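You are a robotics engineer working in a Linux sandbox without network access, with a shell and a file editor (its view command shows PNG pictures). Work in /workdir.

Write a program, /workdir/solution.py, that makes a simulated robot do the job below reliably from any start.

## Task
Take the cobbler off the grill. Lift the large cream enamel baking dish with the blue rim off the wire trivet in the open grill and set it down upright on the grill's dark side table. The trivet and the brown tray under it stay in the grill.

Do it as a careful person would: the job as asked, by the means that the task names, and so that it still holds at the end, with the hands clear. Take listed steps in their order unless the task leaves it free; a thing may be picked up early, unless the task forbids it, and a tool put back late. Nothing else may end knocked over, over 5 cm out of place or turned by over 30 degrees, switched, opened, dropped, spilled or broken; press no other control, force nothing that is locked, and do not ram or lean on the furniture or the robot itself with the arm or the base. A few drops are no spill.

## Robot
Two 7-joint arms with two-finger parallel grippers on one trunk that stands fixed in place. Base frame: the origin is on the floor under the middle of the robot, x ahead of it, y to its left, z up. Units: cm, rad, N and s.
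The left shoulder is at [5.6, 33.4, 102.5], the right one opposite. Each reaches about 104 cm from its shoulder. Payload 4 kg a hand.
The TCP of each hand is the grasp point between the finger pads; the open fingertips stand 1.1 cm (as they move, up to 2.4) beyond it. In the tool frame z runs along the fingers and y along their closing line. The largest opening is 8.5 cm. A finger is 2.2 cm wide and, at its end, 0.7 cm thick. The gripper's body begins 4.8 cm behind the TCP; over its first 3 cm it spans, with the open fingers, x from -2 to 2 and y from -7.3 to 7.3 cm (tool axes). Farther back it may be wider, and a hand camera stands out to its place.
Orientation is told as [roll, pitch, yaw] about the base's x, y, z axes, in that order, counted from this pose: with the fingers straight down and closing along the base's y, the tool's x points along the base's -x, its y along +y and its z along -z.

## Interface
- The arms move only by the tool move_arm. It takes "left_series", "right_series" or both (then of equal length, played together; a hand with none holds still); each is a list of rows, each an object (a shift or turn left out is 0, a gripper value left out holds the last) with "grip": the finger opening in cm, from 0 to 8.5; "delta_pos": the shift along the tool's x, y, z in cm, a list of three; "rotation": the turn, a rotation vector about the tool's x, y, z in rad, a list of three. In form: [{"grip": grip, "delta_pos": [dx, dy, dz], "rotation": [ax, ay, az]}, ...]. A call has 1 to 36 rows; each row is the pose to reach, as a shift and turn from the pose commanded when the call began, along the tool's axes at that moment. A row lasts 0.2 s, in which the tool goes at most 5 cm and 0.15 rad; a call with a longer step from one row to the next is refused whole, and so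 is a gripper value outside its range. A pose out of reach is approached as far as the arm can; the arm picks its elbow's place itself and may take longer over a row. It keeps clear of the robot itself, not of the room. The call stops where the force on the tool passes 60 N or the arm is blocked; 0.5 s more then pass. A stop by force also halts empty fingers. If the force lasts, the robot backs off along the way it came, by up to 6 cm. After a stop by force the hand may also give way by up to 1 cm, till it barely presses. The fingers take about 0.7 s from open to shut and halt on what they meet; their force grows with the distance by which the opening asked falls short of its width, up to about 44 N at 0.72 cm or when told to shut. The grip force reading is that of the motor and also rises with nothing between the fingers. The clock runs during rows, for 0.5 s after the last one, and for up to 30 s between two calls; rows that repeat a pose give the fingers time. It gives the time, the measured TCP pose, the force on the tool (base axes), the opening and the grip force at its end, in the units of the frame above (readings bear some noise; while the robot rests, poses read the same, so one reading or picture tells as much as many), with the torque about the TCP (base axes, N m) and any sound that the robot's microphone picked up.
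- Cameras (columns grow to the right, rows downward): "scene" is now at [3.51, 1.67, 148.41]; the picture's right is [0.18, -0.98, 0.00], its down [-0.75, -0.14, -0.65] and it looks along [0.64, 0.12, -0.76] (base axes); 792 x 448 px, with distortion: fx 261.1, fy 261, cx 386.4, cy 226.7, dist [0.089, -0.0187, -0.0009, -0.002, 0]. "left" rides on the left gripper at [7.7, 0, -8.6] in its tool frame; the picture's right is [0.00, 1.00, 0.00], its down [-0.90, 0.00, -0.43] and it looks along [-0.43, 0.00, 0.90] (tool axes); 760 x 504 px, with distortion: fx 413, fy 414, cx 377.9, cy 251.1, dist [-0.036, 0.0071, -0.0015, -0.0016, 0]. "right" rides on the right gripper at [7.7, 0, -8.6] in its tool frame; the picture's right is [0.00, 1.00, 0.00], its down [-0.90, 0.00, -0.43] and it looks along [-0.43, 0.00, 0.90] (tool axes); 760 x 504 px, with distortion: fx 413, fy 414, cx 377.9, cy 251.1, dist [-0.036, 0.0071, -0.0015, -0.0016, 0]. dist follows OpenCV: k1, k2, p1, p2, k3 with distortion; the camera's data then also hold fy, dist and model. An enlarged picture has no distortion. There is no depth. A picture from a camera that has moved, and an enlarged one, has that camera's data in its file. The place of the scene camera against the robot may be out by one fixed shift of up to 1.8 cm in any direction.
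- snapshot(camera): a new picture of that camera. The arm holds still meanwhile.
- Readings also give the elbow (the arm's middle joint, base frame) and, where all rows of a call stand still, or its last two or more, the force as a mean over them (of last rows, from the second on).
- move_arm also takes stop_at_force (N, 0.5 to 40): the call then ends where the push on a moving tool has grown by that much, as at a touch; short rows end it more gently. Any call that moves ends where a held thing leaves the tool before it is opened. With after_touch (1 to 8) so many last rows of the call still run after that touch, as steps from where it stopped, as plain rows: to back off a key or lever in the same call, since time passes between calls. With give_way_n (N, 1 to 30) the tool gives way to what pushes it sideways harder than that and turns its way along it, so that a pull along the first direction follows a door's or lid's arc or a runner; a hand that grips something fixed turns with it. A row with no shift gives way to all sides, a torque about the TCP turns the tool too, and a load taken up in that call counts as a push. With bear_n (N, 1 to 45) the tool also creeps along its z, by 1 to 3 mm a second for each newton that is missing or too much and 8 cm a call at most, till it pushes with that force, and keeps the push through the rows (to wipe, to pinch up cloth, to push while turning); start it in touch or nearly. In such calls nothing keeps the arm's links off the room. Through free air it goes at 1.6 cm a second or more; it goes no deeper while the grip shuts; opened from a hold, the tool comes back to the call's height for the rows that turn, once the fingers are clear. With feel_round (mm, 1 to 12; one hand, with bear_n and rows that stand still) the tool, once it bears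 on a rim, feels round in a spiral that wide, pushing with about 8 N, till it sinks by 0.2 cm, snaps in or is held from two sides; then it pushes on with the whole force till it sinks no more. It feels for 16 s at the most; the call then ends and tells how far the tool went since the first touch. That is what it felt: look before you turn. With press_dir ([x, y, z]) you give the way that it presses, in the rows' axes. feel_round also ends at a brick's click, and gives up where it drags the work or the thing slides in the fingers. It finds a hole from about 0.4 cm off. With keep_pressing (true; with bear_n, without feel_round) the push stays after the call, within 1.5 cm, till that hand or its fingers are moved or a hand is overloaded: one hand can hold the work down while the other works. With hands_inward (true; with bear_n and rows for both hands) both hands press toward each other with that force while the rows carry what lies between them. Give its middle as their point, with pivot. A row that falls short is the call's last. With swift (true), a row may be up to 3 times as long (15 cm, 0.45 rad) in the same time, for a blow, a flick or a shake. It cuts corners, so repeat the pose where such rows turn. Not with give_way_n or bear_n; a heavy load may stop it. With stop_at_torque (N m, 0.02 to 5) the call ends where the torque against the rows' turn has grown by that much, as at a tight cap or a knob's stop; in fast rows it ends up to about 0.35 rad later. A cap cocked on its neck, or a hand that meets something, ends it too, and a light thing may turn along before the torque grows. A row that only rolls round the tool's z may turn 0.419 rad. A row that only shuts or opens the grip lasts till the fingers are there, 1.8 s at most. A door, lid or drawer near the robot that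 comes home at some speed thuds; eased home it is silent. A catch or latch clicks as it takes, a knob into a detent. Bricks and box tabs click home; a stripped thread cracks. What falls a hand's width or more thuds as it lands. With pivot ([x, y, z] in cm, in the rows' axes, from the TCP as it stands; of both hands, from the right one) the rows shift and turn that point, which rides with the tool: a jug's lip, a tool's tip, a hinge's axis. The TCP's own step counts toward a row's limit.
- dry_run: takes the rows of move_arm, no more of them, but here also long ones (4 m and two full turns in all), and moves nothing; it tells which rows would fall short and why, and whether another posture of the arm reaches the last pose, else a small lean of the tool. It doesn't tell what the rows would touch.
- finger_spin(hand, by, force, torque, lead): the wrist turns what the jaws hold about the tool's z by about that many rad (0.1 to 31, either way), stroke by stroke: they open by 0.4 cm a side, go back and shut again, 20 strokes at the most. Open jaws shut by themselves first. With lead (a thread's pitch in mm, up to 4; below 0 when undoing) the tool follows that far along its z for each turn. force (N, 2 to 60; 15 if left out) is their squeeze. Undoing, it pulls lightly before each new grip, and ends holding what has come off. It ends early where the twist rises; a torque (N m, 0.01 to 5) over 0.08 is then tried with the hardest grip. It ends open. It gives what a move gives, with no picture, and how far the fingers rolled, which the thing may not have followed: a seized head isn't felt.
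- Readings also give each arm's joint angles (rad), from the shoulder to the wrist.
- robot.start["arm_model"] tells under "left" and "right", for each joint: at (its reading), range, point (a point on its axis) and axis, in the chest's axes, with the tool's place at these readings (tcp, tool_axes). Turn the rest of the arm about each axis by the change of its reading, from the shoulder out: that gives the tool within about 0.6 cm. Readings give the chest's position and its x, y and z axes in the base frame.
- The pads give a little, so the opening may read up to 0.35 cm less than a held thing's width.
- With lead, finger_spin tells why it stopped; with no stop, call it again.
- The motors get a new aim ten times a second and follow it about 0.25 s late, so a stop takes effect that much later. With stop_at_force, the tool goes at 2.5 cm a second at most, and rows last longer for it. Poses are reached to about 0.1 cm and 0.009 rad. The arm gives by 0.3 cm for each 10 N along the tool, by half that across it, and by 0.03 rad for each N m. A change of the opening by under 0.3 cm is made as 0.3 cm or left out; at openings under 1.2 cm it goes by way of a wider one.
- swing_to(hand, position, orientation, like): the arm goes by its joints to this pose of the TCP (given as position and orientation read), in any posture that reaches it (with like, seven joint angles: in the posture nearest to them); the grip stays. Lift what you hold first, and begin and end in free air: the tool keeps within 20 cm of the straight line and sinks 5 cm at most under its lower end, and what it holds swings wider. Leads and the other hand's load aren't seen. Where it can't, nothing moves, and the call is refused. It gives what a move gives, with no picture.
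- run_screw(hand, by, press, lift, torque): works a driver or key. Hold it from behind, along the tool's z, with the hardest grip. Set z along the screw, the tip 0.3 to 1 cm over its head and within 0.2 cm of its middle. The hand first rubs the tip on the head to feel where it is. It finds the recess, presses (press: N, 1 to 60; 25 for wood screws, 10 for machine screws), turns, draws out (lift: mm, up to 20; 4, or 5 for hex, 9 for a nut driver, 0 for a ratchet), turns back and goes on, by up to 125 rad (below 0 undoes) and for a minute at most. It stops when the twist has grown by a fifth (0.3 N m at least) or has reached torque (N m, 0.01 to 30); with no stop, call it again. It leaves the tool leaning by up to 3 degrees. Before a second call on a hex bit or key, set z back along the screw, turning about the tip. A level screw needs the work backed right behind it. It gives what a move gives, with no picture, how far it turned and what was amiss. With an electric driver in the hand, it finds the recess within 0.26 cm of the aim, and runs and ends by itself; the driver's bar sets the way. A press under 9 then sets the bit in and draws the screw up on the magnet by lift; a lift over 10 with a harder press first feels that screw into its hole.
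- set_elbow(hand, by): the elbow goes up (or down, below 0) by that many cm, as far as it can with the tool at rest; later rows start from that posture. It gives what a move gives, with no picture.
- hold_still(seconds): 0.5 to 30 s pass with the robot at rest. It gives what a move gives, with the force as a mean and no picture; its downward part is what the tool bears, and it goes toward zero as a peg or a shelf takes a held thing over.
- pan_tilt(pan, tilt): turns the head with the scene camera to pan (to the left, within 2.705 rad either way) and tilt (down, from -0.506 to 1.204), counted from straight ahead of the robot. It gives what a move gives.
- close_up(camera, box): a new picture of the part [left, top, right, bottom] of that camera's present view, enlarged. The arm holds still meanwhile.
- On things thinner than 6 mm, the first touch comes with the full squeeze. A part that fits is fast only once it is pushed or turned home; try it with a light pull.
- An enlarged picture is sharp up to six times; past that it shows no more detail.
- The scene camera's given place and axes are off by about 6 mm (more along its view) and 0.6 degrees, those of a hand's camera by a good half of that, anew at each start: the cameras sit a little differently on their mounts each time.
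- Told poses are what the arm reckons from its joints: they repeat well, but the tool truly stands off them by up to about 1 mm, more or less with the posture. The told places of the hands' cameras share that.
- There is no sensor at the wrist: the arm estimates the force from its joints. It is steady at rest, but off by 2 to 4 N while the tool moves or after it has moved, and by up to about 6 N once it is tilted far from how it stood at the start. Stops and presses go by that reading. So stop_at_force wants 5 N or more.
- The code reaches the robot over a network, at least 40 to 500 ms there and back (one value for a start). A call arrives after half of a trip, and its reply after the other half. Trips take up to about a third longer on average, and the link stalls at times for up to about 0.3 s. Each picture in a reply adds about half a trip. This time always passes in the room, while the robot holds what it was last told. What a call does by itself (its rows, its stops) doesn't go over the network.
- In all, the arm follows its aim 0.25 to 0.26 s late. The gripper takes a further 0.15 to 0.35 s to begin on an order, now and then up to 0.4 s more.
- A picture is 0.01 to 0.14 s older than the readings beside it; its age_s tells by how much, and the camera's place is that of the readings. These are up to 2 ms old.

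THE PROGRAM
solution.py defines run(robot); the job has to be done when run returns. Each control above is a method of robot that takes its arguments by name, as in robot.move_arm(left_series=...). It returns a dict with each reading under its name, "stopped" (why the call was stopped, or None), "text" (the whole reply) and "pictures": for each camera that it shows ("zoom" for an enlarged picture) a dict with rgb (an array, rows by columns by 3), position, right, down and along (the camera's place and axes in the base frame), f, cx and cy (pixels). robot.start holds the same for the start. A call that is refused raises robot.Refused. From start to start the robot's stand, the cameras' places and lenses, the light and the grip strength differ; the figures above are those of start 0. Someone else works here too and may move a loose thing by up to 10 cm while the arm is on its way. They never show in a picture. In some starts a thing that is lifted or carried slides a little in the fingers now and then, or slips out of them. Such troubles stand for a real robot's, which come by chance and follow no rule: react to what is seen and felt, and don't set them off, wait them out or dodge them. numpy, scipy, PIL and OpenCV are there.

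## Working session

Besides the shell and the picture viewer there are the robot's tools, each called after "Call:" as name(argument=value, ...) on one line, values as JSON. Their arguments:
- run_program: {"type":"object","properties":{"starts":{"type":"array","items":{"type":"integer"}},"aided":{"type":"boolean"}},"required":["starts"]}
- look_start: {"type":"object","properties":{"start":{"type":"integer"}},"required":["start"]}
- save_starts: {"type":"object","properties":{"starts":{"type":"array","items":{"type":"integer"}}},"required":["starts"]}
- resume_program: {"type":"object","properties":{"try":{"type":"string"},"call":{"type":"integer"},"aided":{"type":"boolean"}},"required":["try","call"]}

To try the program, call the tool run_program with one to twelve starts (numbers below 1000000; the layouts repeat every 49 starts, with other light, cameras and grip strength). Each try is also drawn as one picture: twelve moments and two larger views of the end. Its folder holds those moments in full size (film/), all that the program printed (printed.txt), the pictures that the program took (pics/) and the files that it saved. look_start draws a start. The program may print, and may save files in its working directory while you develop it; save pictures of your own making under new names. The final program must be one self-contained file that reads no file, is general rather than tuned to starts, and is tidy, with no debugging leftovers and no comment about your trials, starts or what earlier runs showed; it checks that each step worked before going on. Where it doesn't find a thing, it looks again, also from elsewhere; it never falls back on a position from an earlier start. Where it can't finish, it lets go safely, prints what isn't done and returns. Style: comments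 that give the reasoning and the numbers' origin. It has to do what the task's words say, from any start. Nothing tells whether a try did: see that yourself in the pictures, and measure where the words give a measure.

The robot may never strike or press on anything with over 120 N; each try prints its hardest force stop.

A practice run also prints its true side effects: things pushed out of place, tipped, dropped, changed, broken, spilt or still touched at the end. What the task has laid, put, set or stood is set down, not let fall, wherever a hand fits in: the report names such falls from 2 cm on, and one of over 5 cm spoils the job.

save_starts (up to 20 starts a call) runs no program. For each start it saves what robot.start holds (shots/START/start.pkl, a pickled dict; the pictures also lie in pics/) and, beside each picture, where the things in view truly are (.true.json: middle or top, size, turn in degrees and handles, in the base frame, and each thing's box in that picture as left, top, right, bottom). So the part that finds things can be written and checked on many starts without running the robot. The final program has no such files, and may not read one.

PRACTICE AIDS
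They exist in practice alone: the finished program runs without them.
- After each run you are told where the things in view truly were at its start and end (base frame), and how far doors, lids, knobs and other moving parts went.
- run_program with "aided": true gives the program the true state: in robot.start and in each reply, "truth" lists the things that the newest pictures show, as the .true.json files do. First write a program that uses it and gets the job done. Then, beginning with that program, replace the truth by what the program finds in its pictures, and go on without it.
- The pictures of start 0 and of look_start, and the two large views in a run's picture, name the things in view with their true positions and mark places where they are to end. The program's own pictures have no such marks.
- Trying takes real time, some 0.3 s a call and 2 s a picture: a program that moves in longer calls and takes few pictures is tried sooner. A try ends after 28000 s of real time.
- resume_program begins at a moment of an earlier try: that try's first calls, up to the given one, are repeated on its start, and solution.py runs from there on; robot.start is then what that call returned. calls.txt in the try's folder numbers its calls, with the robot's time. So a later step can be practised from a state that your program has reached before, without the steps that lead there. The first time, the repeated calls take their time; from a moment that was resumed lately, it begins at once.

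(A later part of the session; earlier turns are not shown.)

View /workdir/dev/a.png

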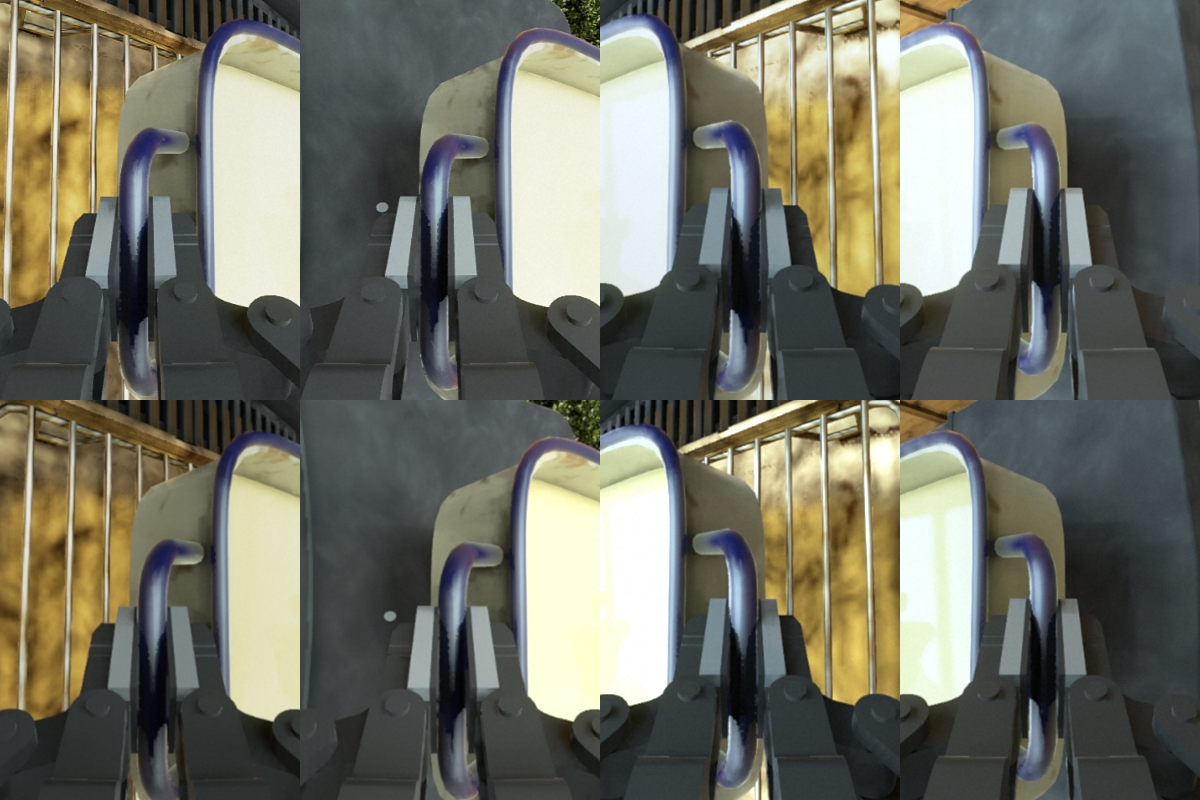

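```bash
cd /workdir; ls; ls dev runs; cat dev/aided1.py
```

```text
dev
pics
runs
shots
solution.py
start0
dev:
a.png
aided1.py
calib2.py
calib_dish.py
cam.py
camerr.pkl
camerr2.pkl
kin.py
lib0.py
lib1.py
m0.png
m1.png
mont.py
pads.py
shifts.pkl
summ.py
tab.py

runs:
004_start0
005_start0
006_start0
007_start1
007_start2
007_start3
008_start10
008_start11
008_start12
008_start4
008_start48
008_start5
008_start6
008_start7
008_start8
008_start9
import numpy as np
from scipy.spatial.transform import Rotation as Rot
def print(*a):
    with open('log.txt','a') as f: f.write(' '.join(map(str,a))+'\n')
R0=np.diag([-1.,1,-1])
SIDE={'left':1,'right':-1}
def gR(side,phi,psi,yaw=0):
    phi,psi=np.radians([phi,psi])
    out=np.array([0,side*np.cos(phi),np.sin(phi)]);f=np.array([1.,0,0])
    z=np.sin(psi)*f-np.cos(psi)*out;x=np.cos(psi)*f+np.sin(psi)*out
    return Rot.from_euler('z',yaw).as_matrix()@np.column_stack([x,np.cross(z,x),z])
class B:
    def __init__(s,robot):
        s.robot=robot;s.r=robot.start;s.cmd={h:s.meas(h) for h in SIDE}
    def meas(s,h):
        return np.array(s.r[h+'_position']),Rot.from_euler('xyz',s.r[h+'_orientation']).as_matrix()@R0
    def log(s,tag):
        print('==',tag,s.r['time'],'stopped',s.r['stopped'],[l for l in s.r['text'].split('\n') if not l.startswith(('left_','right_','chest','head','time','truth','left joints','right joints'))])
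        for h in SIDE:
            p,R=s.meas(h)
            print('  ',h,p,'err',(p-s.cmd[h][0]).round(2),Rot.from_matrix(R@s.cmd[h][1].T).as_rotvec().round(3),'F',s.r[h+'_ft_force'],s.r[h+'_ft_torque'],'w',s.r[h+'_gripper_width'],s.r[h+'_grasp_force'],'q',np.round(s.r[h+'_joint angles'],2))
        for t in s.r.get('truth',[]):
            if 'dish' in t['name']: print('   dish',t['centre'],t['yaw'],t['tilt'])
    def swing(s,h,p,R,like=None):
        o=Rot.from_matrix(R@R0).as_euler('xyz')
        s.r=s.robot.swing_to(hand=h,position=[float(v) for v in p],orientation=[float(v) for v in o],**({'like':like} if like else {}))
        s.cmd[h]=(np.array(p,float),R);s.log('swing')
    def move(s,goals,grip=None,step=3.,turn=.12,n=1,tag='move',**kw):
        rel={}
        for h,(p,R) in goals.items():
            p0,Ra=s.cmd[h]
            p=p0 if p is None else np.array(p,float);R=Ra if R is None else R
            rel[h]=(Ra.T@(p-p0),Rot.from_matrix(Ra.T@R).as_rotvec(),p,R)
            n=max(n,int(np.ceil(np.linalg.norm(rel[h][0])/step)),int(np.ceil(np.linalg.norm(rel[h][1])/turn)))
        for h,(d,w,p,R) in rel.items():
            kw[h+'_series']=[dict(delta_pos=list(map(float,d*i/n)),rotation=list(map(float,w*i/n)),**({} if grip is None else {'grip':grip})) for i in range(1,n+1)]
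        s.r=s.robot.move_arm(**kw)
        for h in rel: s.cmd[h]=rel[h][2:]
        s.log(tag)
        if s.r['stopped']:
            for h in rel: s.cmd[h]=s.meas(h)
    def shift(s,d,**kw):
        s.move({h:(s.cmd[h][0]+d,None) for h in SIDE},**kw)
    def snap(s,c):
        return s.robot.snapshot(camera=c)['pictures'][c]
def thing(r,n):
    return [t for t in r['truth'] if t['name']==n][0]
from scipy.optimize import least_squares
def fk(m,q):
    R=np.eye(3);t=np.zeros(3)
    for a,p,ax,qi in zip(m['at'],m['point'],m['axis'],q):
        Ri=Rot.from_rotvec(np.array(ax)/np.linalg.norm(ax)*(qi-a)).as_matrix()
        t=R@(p-Ri@p)+t;R=R@Ri
    return R@m['tcp']+t,R@np.array(m['tool_axes']).T
def posture(robot,h,p,R,q0):
    m=robot.start['arm_model'][h];c=np.array(robot.start['chest position'])
    lim=np.array(m['range'])
    def f(q):
        a,b=fk(m,q);return np.r_[a+c-p,30*Rot.from_matrix(b.T@R).as_rotvec(),0.5*q[2]]
    r=least_squares(f,q0,bounds=(lim[:,0],lim[:,1]));return [float(v) for v in r.x]
def aim(cam,target,up=0.17):
    d=target-cam;az=np.arctan2(d[1],d[0]);el=np.arctan2(-d[2],np.hypot(d[0],d[1]))+up-0.445
    z=np.array([np.cos(el)*np.cos(az),np.cos(el)*np.sin(az),-np.sin(el)]);x=np.array([np.sin(el)*np.cos(az),np.sin(el)*np.sin(az),np.cos(el)])
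    R=np.column_stack([x,np.cross(z,x),z]);return cam-R@[7.7,0,-8.6],R
def project(p,P):
    d=np.asarray(P,float)-p['position']
    z=d@p['along'];x=d@p['right']/z;y=d@p['down']/z
    if p.get('dist') is not None:
        k1,k2,p1,p2,k3=p['dist'];r=x*x+y*y;g=1+r*(k1+r*(k2+r*k3))
        x,y=x*g+2*p1*x*y+p2*(r+2*x*x),y*g+p1*(r+2*y*y)+2*p2*x*y
    return np.stack([p['f']*x+p['cx'],p.get('fy',p['f'])*y+p['cy']],-1)
def zoom(robot,pic,c,r):
    uv=project(pic,np.array([c+[a*r[0],b*r[1],z] for a in(-1,1) for b in(-1,1) for z in (-5,3)]))
    H,W=pic['rgb'].shape[:2]
    lo=np.maximum(uv.min(0),0);hi=np.minimum(uv.max(0),[W,H])
    return robot.close_up(camera='scene',box=[int(v) for v in (*lo,*hi)])
def run(robot):
    b=B(robot)
    def dish(r):
        d=thing(r,'large enamel baking dish');c=np.array(d['centre']);yaw=np.radians((d['yaw']+180)%180-90)
        G={h:gR(SIDE[h],45,32,yaw) for h in SIDE}
        H={h:c+Rot.from_euler('z',yaw).apply([0,SIDE[h]*17.6,2.8]) for h in SIDE}
        return c,yaw,G,H
    T=np.array(thing(robot.start,'grill side table')['top'])
    p,R=aim(np.array([45,-56,133.]),np.array([72,-30,88.]))
    b.swing('right',p,R,like=posture(robot,'right',p,R,[-.8,.4,0,1.5,-1,1,.8]))
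    b.snap('right')
    robot.pan_tilt(pan=0.,tilt=.72)
    r=robot.snapshot(camera='scene');c,yaw,G,H=dish(r);pic=r['pictures']['scene']
    zoom(robot,pic,c,(15,23));zoom(robot,pic,T,(26,24))
    p=H['right']-16*G['right'][:,2]+[0,0,3]
    b.swing('right',p,G['right'],like=posture(robot,'right',p,G['right'],[.4,.5,0,1.4,-.9,.5,0]))
    p=H['left']-16*G['left'][:,2]+[0,0,3]
    b.swing('left',p,G['left'],like=posture(robot,'left',p,G['left'],[-.7,.8,0,1.2,-1,1.2,.7]))
    for back in (8,4.5):
        b.snap('left');c,yaw,G,H=dish(robot.snapshot(camera='right'))
        b.move({h:(H[h]-back*G[h][:,2],G[h]) for h in SIDE},n=5,grip=3. if back<6 else 8.5)
    b.snap('left');c,yaw,G,H=dish(robot.snapshot(camera='right'))
    b.move({h:(H[h]-4.5*G[h][:,2],G[h]) for h in SIDE})
    b.move({h:(H[h]-.4*G[h][:,2],None) for h in SIDE},step=.6,stop_at_force=10)
    b.move({h:(None,None) for h in SIDE},grip=0.,n=5,tag='shut')
    b.shift([0,0,1],step=.3,tag='lift')
    b.shift([0,0,1.8],step=.5,tag='lift')
    b.snap('left');b.snap('right')
    D=np.r_[T[:2]-c[:2],0]
    for i in range(4):
        b.shift(D/4,step=1.,tag='carry')
    b.snap('left');b.snap('right')
    b.shift([0,0,-5],step=.7,tag='lower')
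    b.shift([0,0,-4],step=.2,tag='touch',stop_at_force=8)
    b.r=robot.hold_still(seconds=.6);b.log('hold')
    b.move({h:(None,None) for h in SIDE},grip=3.,n=5,tag='open')
    b.move({h:(b.cmd[h][0]-12*G[h][:,2],None) for h in SIDE},step=1)
    b.snap('left');b.snap('right')
```

```bash
cd /workdir; cat dev/cam.py dev/calib_dish.py dev/pads.py dev/calib2.py dev/mont.py
```

```text
import numpy as np, cv2, json
def load(path):
    p=json.load(open(path.replace('.png','.json')))
    p={k:(np.array(v,float) if isinstance(v,list) else v) for k,v in p.items()}
    p['rgb']=cv2.imread(path)[:,:,::-1].copy()
    return p
def project(p,P):
    d=np.asarray(P,float)-p['position']
    z=d@p['along'];x=d@p['right']/z;y=d@p['down']/z
    if p.get('dist') is not None:
        k1,k2,p1,p2,k3=p['dist'];r=x*x+y*y;g=1+r*(k1+r*(k2+r*k3))
        x,y=x*g+2*p1*x*y+p2*(r+2*x*x),y*g+p1*(r+2*y*y)+2*p2*x*y
    return np.stack([p['f']*x+p['cx'],p.get('fy',p['f'])*y+p['cy']],-1)
def ray(p,uv):
    uv=np.asarray(uv,float).reshape(-1,1,2)
    K=np.array([[p['f'],0,p['cx']],[0,p.get('fy',p['f']),p['cy']],[0,0,1]])
    n=cv2.undistortPoints(uv,K,np.array(p.get('dist',np.zeros(5)),float)).reshape(-1,2)
    return n[:,:1]*p['right']+n[:,1:]*p['down']+p['along']
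def onz(p,uv,z):
    d=ray(p,uv);return p['position']+d*((z-p['position'][2])/d[:,2:])
def rect(p,z,x0,x1,y0,y1,s=20,grid=5):
    X,Y=np.meshgrid(np.arange(x1,x0,-1/s),np.arange(y1,y0,-1/s),indexing='ij')
    uv=project(p,np.stack([X,Y,np.full_like(X,z)],-1)).astype(np.float32)
    im=cv2.remap(p['rgb'][:,:,::-1].copy(),uv[...,0],uv[...,1],cv2.INTER_CUBIC)
    if grid:
        for x in range(int(np.ceil(x0/grid))*grid,int(x1)+1,grid):
            r=int((x1-x)*s);im[r:r+1,::4]=(0,0,255);cv2.putText(im,str(x),(0,r),0,.4,(0,255,255))
        for y in range(int(np.ceil(y0/grid))*grid,int(y1)+1,grid):
            c=int((y1-y)*s);im[::4,c:c+1]=(0,0,255);cv2.putText(im,str(y),(c,10),0,.4,(0,255,255))
    return im
import sys,glob,json,pickle;sys.path.insert(0,'dev')
from cam import *
from scipy.spatial.transform import Rotation as Rot
from scipy.optimize import least_squares
from scipy.ndimage import gaussian_filter1d
def rim(a,b,r,n=24):
    P=[];N=[]
    t=(np.arange(n//3)+.5)/(n//3)*np.pi/2
    k=(np.arange(n//3)+.5)/(n//3); k2=(np.arange(n//2)+.5)/(n//2)
    q=np.r_[np.c_[np.full(len(k2),b),k2*(a-r)],np.c_[b-r+r*np.cos(t),a-r+r*np.sin(t)],np.c_[(1-k)*(b-r),np.full(len(k),a)]]
    m=np.r_[np.tile([1,0],(len(k2),1)),np.c_[np.cos(t),np.sin(t)],np.tile([0,1],(len(k),1))]
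    for s in([1,1],[-1,1],[-1,-1],[1,-1]): P.append(q*s);N.append(m*s)
    P=np.vstack(P);N=np.vstack(N);z=np.zeros((len(P),1))
    return np.c_[P,z],np.c_[N,z]
def sil(p,P,N,rho,sign=-1):
    T=np.cross(N,[0,0,1.]);v=P-p['position'];m=np.cross(T,v);m/=np.linalg.norm(m,axis=1)[:,None]
    m*=np.sign((m*N).sum(1))[:,None]*sign
    u=project(p,P+rho*m);t=project(p,P+rho*m+.1*T)-u;n=np.c_[-t[:,1],t[:,0]];n/=np.linalg.norm(n,axis=1)[:,None]
    n*=np.sign((n*(project(p,P+(rho+.1)*m)-u)).sum(1))[:,None]
    return u,n,np.linalg.norm(v,axis=1)
def edges(p,u,n,d,reach):
    im=p['rgb'].astype(np.float32);g=(im[...,0]+im[...,1])/2-.7*im[...,2]
    s=np.linspace(-1,1,81)[None]*(reach*p['f']/d)[:,None]
    q=(u[:,None]+s[...,None]*n[:,None]).astype(np.float32)
    pr=cv2.remap(cv2.GaussianBlur(g,(0,0),.8),q[...,0],q[...,1],cv2.INTER_CUBIC,borderMode=cv2.BORDER_REPLICATE)
    gr=gaussian_filter1d(pr,1.5,axis=1,order=1,mode='nearest');k=gr.argmax(1);i=np.arange(len(k))
    ok=(k>2)&(k<78)&(pr[i,np.minimum(k+15,80)]-pr[i,np.maximum(k-15,0)]>25)
    return q[i,k],ok
def adj(p,e):
    R=Rot.from_rotvec(e[3:]).as_matrix();B=np.c_[p['right'],p['down'],p['along']];q=dict(p)
    q['position']=p['position']+B@e[:3];B=B@R;q['right'],q['down'],q['along']=B.T;return q
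def truth(d):
    i=int(d.split('start')[1])%49
    t={x['name']:x for x in json.load(open(f'shots/{i}/pics/000_scene.true.json'))['things']}
    return np.array(t['large enamel baking dish']['centre']),np.array(t['grill side table']['top'])
if __name__=='__main__':
    sets=[]
    for d in sorted(glob.glob('runs/00[78]_*')):
        c=truth(d)[0]
        for h in('left','right'):
            fs=sorted(glob.glob(f'{d}/pics/*_{h}.png'))[1+(h=='right'):][:3]
            sets.append((d,h,c,[load(f) for f in fs]))
    m=np.array([13.9,8.8,3.5,99.2,.4]);E=np.zeros((len(sets),6))
    for reach in(1.2,.7,.5,.4):
        obs=[]
        for (d,h,c,ps),e in zip(sets,E):
            P,N=rim(*m[:3]);P=P+[c[0],c[1],m[3]];o=[]
            for p in ps:
                p2=adj(p,e);u,n,dd=sil(p2,P,N,m[4]);q,ok=edges(p,u,n,dd,reach);ok&=u[:,1]<.6*p['rgb'].shape[0]+40*(p is ps[0])
                u2,n2,dd=sil(p2,P,N,m[4],1);q2,ok2=edges(p,u2,n2,dd,reach);ok2&=(N[:,1]*(1 if h=='left' else -1)>.95)&(u2[:,1]<.55*p['rgb'].shape[0])
                o.append((q,n,ok,q2,n2,ok2))
            obs.append(o)
        def res1(m,e,k):
            d,h,c,ps=sets[k];P,N=rim(*m[:3]);P=P+[c[0],c[1],m[3]];r=[e/[.3,.3,.3,.005,.005,.005]*1.]
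            for p,(q,n,ok,q2,n2,ok2) in zip(ps,obs[k]):
                p2=adj(p,e);r.append(((sil(p2,P,N,m[4])[0]-q)*n).sum(1)[ok]);r.append(((sil(p2,P,N,m[4],1)[0]-q2)*n2).sum(1)[ok2])
            return np.concatenate(r)
        from scipy.sparse import lil_matrix
        L=[len(res1(m,E[k],k)) for k in range(len(sets))];S=lil_matrix((sum(L),5+6*len(sets)));S[:,:5]=1
        for k in range(len(sets)): S[sum(L[:k]):sum(L[:k+1]),5+6*k:11+6*k]=1
        r=least_squares(lambda x:np.concatenate([res1(x[:5],x[5+6*k:11+6*k],k) for k in range(len(sets))]),np.r_[m,E.ravel()],jac_sparsity=S,loss='soft_l1',f_scale=1.,x_scale='jac',max_nfev=25)
        m=r.x[:5];E=r.x[5:].reshape(-1,6);print(reach,m.round(3),np.median(abs(r.fun)))
    print('mean',E.mean(0).round(3),'sd',E.std(0).round(4));print(abs(E).max(0).round(3))
    pickle.dump({(s[0],s[1]):e for s,e in zip(sets,E)},open('dev/camerr.pkl','wb'))
    d,h,c,ps=sets[0];P,N=rim(*m[:3]);P=P+[c[0],c[1],m[3]];ims=[]
    for p in ps[:2]:
        im=cv2.resize(p['rgb'][:,:,::-1],None,fx=2.5,fy=2.5,interpolation=cv2.INTER_CUBIC)
        for sg in(-1,1):
            for u in sil(adj(p,E[0]),P,N,m[4],sg)[0]: cv2.circle(im,tuple(int(v) for v in(u+.5)*2.5),1,(0,0,255),-1)
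        ims.append(im[200:1150,750:1600])
    cv2.imwrite('dev/a.png',np.hstack(ims))
import sys,glob,pickle;sys.path.insert(0,'dev')
from calib_dish import *
from scipy.ndimage import map_coordinates
from scipy.optimize import minimize
# m: y1,y2,ztip,zbase,xbase,xfar,yface
def padedges(m):
    y1,y2,zt,zb,xb,xf,yf=m
    E=[((1.1,y1,-2.4),(1.1,y1,.6),(0,1,0),1,8),((1.1,y2,-2.4),(1.1,y2,0.),(0,-1,0),1,8),
       ((xf,yf,-2.4),(xf,yf,.6),(1,0,0),0,6),((1.1,4.4,zt),(1.1,4.85,zt),(0,0,1),0,4),
       ((xb,4.5,-2.65),(xb,4.85,-2.65),(1,0,0),1,3),((1.1,4.5,zb),(1.1,4.85,zb),(0,0,1),0,3)]
    P=[];T=[];N=[];S=[]
    for sg in(-1,1):
        f=np.array([1,sg,1])
        for a,b,n,s,k in E:
            a=a*f;b=b*f
            P+=list(np.linspace(a,b,k));T+=[(b-a)/np.linalg.norm(b-a)]*k;N+=[n*f]*k;S+=[s]*k
    return map(np.array,(P,T,N,S))
def toolcam(p,t,R):
    q=dict(p);q['position']=R.T@(p['position']-t)
    for k in('right','down','along'):q[k]=R.T@p[k]
    return q
def grads(p,s):
    g=cv2.GaussianBlur(np.log(p['rgb'].mean(2).astype(np.float32)+20),(0,0),s)
    return np.stack([cv2.Sobel(g,-1,1,0),cv2.Sobel(g,-1,0,1)],-1)/8*s
def score(p,G,m,sh):
    P,T,N,S=padedges(m);u=project(p,P);t=project(p,P+.05*T)-u;t/=np.linalg.norm(t,axis=1)[:,None];n=np.c_[-t[:,1],t[:,0]]
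    n*=np.sign((n*(project(p,P+.05*N)-u)).sum(1))[:,None]
    uv=project(p,P[None]-sh[:,None]).astype(np.float32)
    g=cv2.remap(G,uv[...,0],uv[...,1],cv2.INTER_LINEAR)
    a=(g*n).sum(-1);a=np.where(S,a,abs(a))-abs((g*t).sum(-1))
    return np.tanh(np.maximum(a,0)/.08).mean(1)
def grid(r,s):
    a=np.arange(-r,r+s/2,s);return np.stack(np.meshgrid(a,a,a),-1).reshape(-1,3)
def fit(ps,m):
    best=np.zeros(3)
    for r,s,b in((1.2,.08,2.),(.12,.02,1.)):
        sh=best+grid(r,s);v=sum(score(p,grads(p,b),m,sh) for p in ps)/len(ps);best=sh[v.argmax()]
    return best,v.max()
def startcam(i,h):
    s=pickle.load(open(f'shots/{i}/start.pkl','rb'))
    return toolcam(s['pictures'][h],np.array(s[h+'_position']),Rot.from_euler('xyz',s[h+'_orientation']).as_matrix()@np.diag([-1.,1,-1]))
if __name__=='__main__':
    m=np.array([4.4,4.95,.9,-2.65,.65,-1.1,4.255])
    ps=[startcam(i,h) for i in range(49) for h in('left','right')]
    for it in range(2):
        r=[fit([p],m) for p in ps];sh=np.array([a for a,b in r]);v=np.array([b for a,b in r])
        print(m.round(3),'mean',sh.mean(0).round(3),'sd',sh.std(0).round(3),'max',abs(sh).max(0),np.sort(v)[[0,1,2,5,49]].round(2))
        G=[grads(p,1.3) for p in ps[:40]]
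        for k in (0,1,2,3,4,5):
            d=np.arange(-.2,.21,.02);val=[sum(score(p,g,m+np.eye(7)[k]*x,s[None])[0] for p,g,s in zip(ps,G,sh)) for x in d];m[k]+=d[np.argmax(val)]
    print(m)
    pos=np.array([p['position'] for p in ps]);print('told',pos.mean(0),pos.std(0),'true sd',(pos+sh).std(0))
    ims=[]
    for k in np.argsort(v)[:6]:
        p=ps[k];im=p['rgb'][:,:,::-1].copy();P=list(padedges(m))[0]
        for u in project(p,P-sh[k]): cv2.circle(im,tuple(int(round(x)) for x in u),1,(0,0,255),-1)
        ims.append(im[290:500,60:700])
    cv2.imwrite('dev/a.png',np.vstack([np.hstack(ims[i:i+2]) for i in(0,2,4)]))
import sys;sys.path.insert(0,'dev')
from pads import *
import os
from scipy.sparse import lil_matrix
PM=np.array([4.42,4.93,.76,-2.67,.69,-1.07,4.255])
if not os.path.exists('dev/shifts.pkl'):
    pickle.dump({(i,h):fit([startcam(i,h)],PM)[0] for i in list(range(13))+[48] for h in('left','right')},open('dev/shifts.pkl','wb'))
SH=pickle.load(open('dev/shifts.pkl','rb'))
def corr(p,i,h):
    s=startcam(i,h);A=np.c_[s['right'],s['down'],s['along']];B=np.c_[p['right'],p['down'],p['along']]
    q=dict(p);q['position']=p['position']+B@A.T@SH[i,h];return q
def adj2(p,e):
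    w=e[3:];piv=np.array([0,2.8,11.])
    return adj(p,np.r_[e[:3]+piv-Rot.from_rotvec(w).apply(piv),w])
if __name__=='__main__':
    sets=[]
    for d in sorted(glob.glob('runs/00[78]_*')):
        c=truth(d)[0];i=int(d.split('start')[1])
        for h in('left','right'):
            fs=sorted(glob.glob(f'{d}/pics/*_{h}.png'))[1+(h=='right'):][:3]
            sets.append((d,h,c,[corr(load(f),i,h) for f in fs]))
    # a,b,r,z,rho, drop of paint edge on walls facing camera, bar y, bar z, bar rho
    m=np.array([13.8,8.9,4.2,98.6,.27,0.,17.6,98.9,.5]);E=np.zeros((len(sets),6));NM=len(m)
    def geo(m,p,c,h):
        sg=1 if h=='left' else -1
        P,N=rim(*m[:3]);P=P+[c[0],c[1],m[3]]
        v=P-p['position'];v/=np.linalg.norm(v,axis=1)[:,None];fac=np.maximum((v*N).sum(1),0)
        k=N[:,1]*sg>.97
        Bp=np.c_[np.linspace(-1,2.3,8)+c[0],np.full(8,c[1]+sg*m[6]),np.full(8,m[7])];Bn=np.tile([0,sg,0.],(8,1))
        return [sil(p,P,N,(m[4]+m[5]*fac)[:,None]),sil(p,P[k],N[k],m[4],1),sil(p,Bp,Bn,m[8],1),sil(p,Bp,Bn,m[8],-1)]
    for reach in(.9,.5,.4,.3):
        obs=[]
        for (d,h,c,ps),e in zip(sets,E):
            o=[]
            for p in ps:
                oo=[]
                for u,n,dd in geo(m,adj2(p,e),c,h):
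                    q,ok=edges(p,u,n,dd,reach);ok&=u[:,1]<(.66 if p is ps[0] else .55)*p['rgb'].shape[0];oo.append((q,n,ok))
                o.append(oo)
            obs.append(o)
        def res1(m,e,k):
            d,h,c,ps=sets[k];r=[3*e/[.06,.06,.06,.005,.005,.005]]
            for p,oo in zip(ps,obs[k]):
                for (u,_,_),(q,n,ok) in zip(geo(m,adj2(p,e),c,h),oo): 
                    x=((u-q)*n).sum(1)[ok];r.append(x/(1+x*x)**.25)
            return np.concatenate(r)
        L=[len(res1(m,E[k],k)) for k in range(len(sets))];S=lil_matrix((sum(L),NM+6*len(sets)));S[:,:NM]=1
        for k in range(len(sets)): S[sum(L[:k]):sum(L[:k+1]),NM+6*k:NM+6+6*k]=1
        r=least_squares(lambda x:np.concatenate([res1(x[:NM],x[NM+6*k:NM+6+6*k],k) for k in range(len(sets))]),np.r_[m,E.ravel()],jac_sparsity=S,x_scale='jac',max_nfev=25)
        m=r.x[:NM];E=r.x[NM:].reshape(-1,6);print(reach,m.round(3),np.median(abs(r.fun)))
    print('mean L',E[::2].mean(0).round(3),'R',E[1::2].mean(0).round(3),'sd',E.std(0).round(4))
    pickle.dump({(s[0],s[1]):e for s,e in zip(sets,E)},open('dev/camerr2.pkl','wb'))
import sys,cv2,numpy as np
out,cols,w=sys.argv[1],int(sys.argv[2]),int(sys.argv[3])
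ims=[]
for f in sys.argv[4:]:
    i=cv2.imread(f);h=int(w*504/760);s=min(w/i.shape[1],h/i.shape[0]);i=cv2.resize(i,None,fx=s,fy=s,interpolation=cv2.INTER_AREA)
    c=np.zeros((h,w,3),np.uint8);c[:min(h,i.shape[0]),:min(w,i.shape[1])]=i[:h,:w];cv2.putText(c,f.replace('runs/','').replace('/pics','')[:-4],(2,12),0,.45,(0,0,255));ims.append(c)
while len(ims)%cols: ims.append(ims[0]*0)
cv2.imwrite(out,np.vstack([np.hstack(ims[i:i+cols]) for i in range(0,len(ims),cols)]))
```

```bash
cd /workdir; ls runs/008_start4/pics; cat dev/tab.py dev/kin.py; python dev/mont.py dev/m0.png 3 620 $(ls runs/008_start4/pics/*.png | head -12)
```

```text
000_left.json
000_left.png
000_right.json
000_right.png
000_scene.json
000_scene.png
002_right.json
002_right.png
005_scene.json
005_scene.png
006_zoom.json
006_zoom.png
007_zoom.json
007_zoom.png
012_left.json
012_left.png
013_right.json
013_right.png
015_left.json
015_left.png
016_right.json
016_right.png
018_left.json
018_left.png
019_right.json
019_right.png
027_left.json
027_left.png
028_right.json
028_right.png
035_left.json
035_left.png
036_right.json
036_right.png
044_left.json
044_left.png
045_right.json
045_right.png
import json,pickle,sys,glob,os
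for i in sorted(int(os.path.basename(d)) for d in glob.glob('shots/*')):
    s=pickle.load(open(f'shots/{i}/start.pkl','rb'))
    t={}
    for c in('left','right','scene'):
        for x in json.load(open(f'shots/{i}/pics/000_{c}.true.json'))['things']: t[x['name']]=x
    d=t['large enamel baking dish'];g=t['grill side table']
    print(i,d['centre'],d['size'],d['yaw'],'| T',g['top'],g['size'],g['yaw'],'| b',t.get('side table bolt',{}).get('now'),t.get('folding side table',{}).get('now'),'|',s['left_position'],s['right_position'],s['chest position'][2],s['head pan, tilt'], len(t))
import numpy as np, pickle
from scipy.spatial.transform import Rotation as Rot
from scipy.optimize import least_squares
S=pickle.load(open('/workdir/shots/0/start.pkl','rb'))
def fk(hand,q,S=S,pts=False):
    m=S['arm_model'][hand]
    R=np.eye(3);t=np.zeros(3);P=[]
    for a,p,ax,qi in zip(m['at'],m['point'],m['axis'],q):
        p=np.array(p);ax=np.array(ax);ax=ax/np.linalg.norm(ax)
        P.append(R@p+t)
        Ri=Rot.from_rotvec(ax*(qi-a)).as_matrix()
        t=R@(p-Ri@p)+t;R=R@Ri
    c=np.array(S['chest position'])
    tcp=R@np.array(m['tcp'])+t+c
    Rt=R@np.array(m['tool_axes']).T
    if pts: return tcp,Rt,np.array(P)+c
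    return tcp,Rt
if __name__=='__main__':
    for h in('left','right'):
        p,R,P=fk(h,S[h+'_joint angles'],pts=True)
        print(p,R,P,np.linalg.norm(P[3]-P[1]),np.linalg.norm(P[5]-P[3]),np.linalg.norm(p-P[5]))
        for q4 in (0.035,0.3,0.5,0.7):
            q=list(S[h+'_joint angles']);q[3]=q4
            p,R,P=fk(h,q,pts=True);print(q4,np.linalg.norm(P[5]-P[1]))
```

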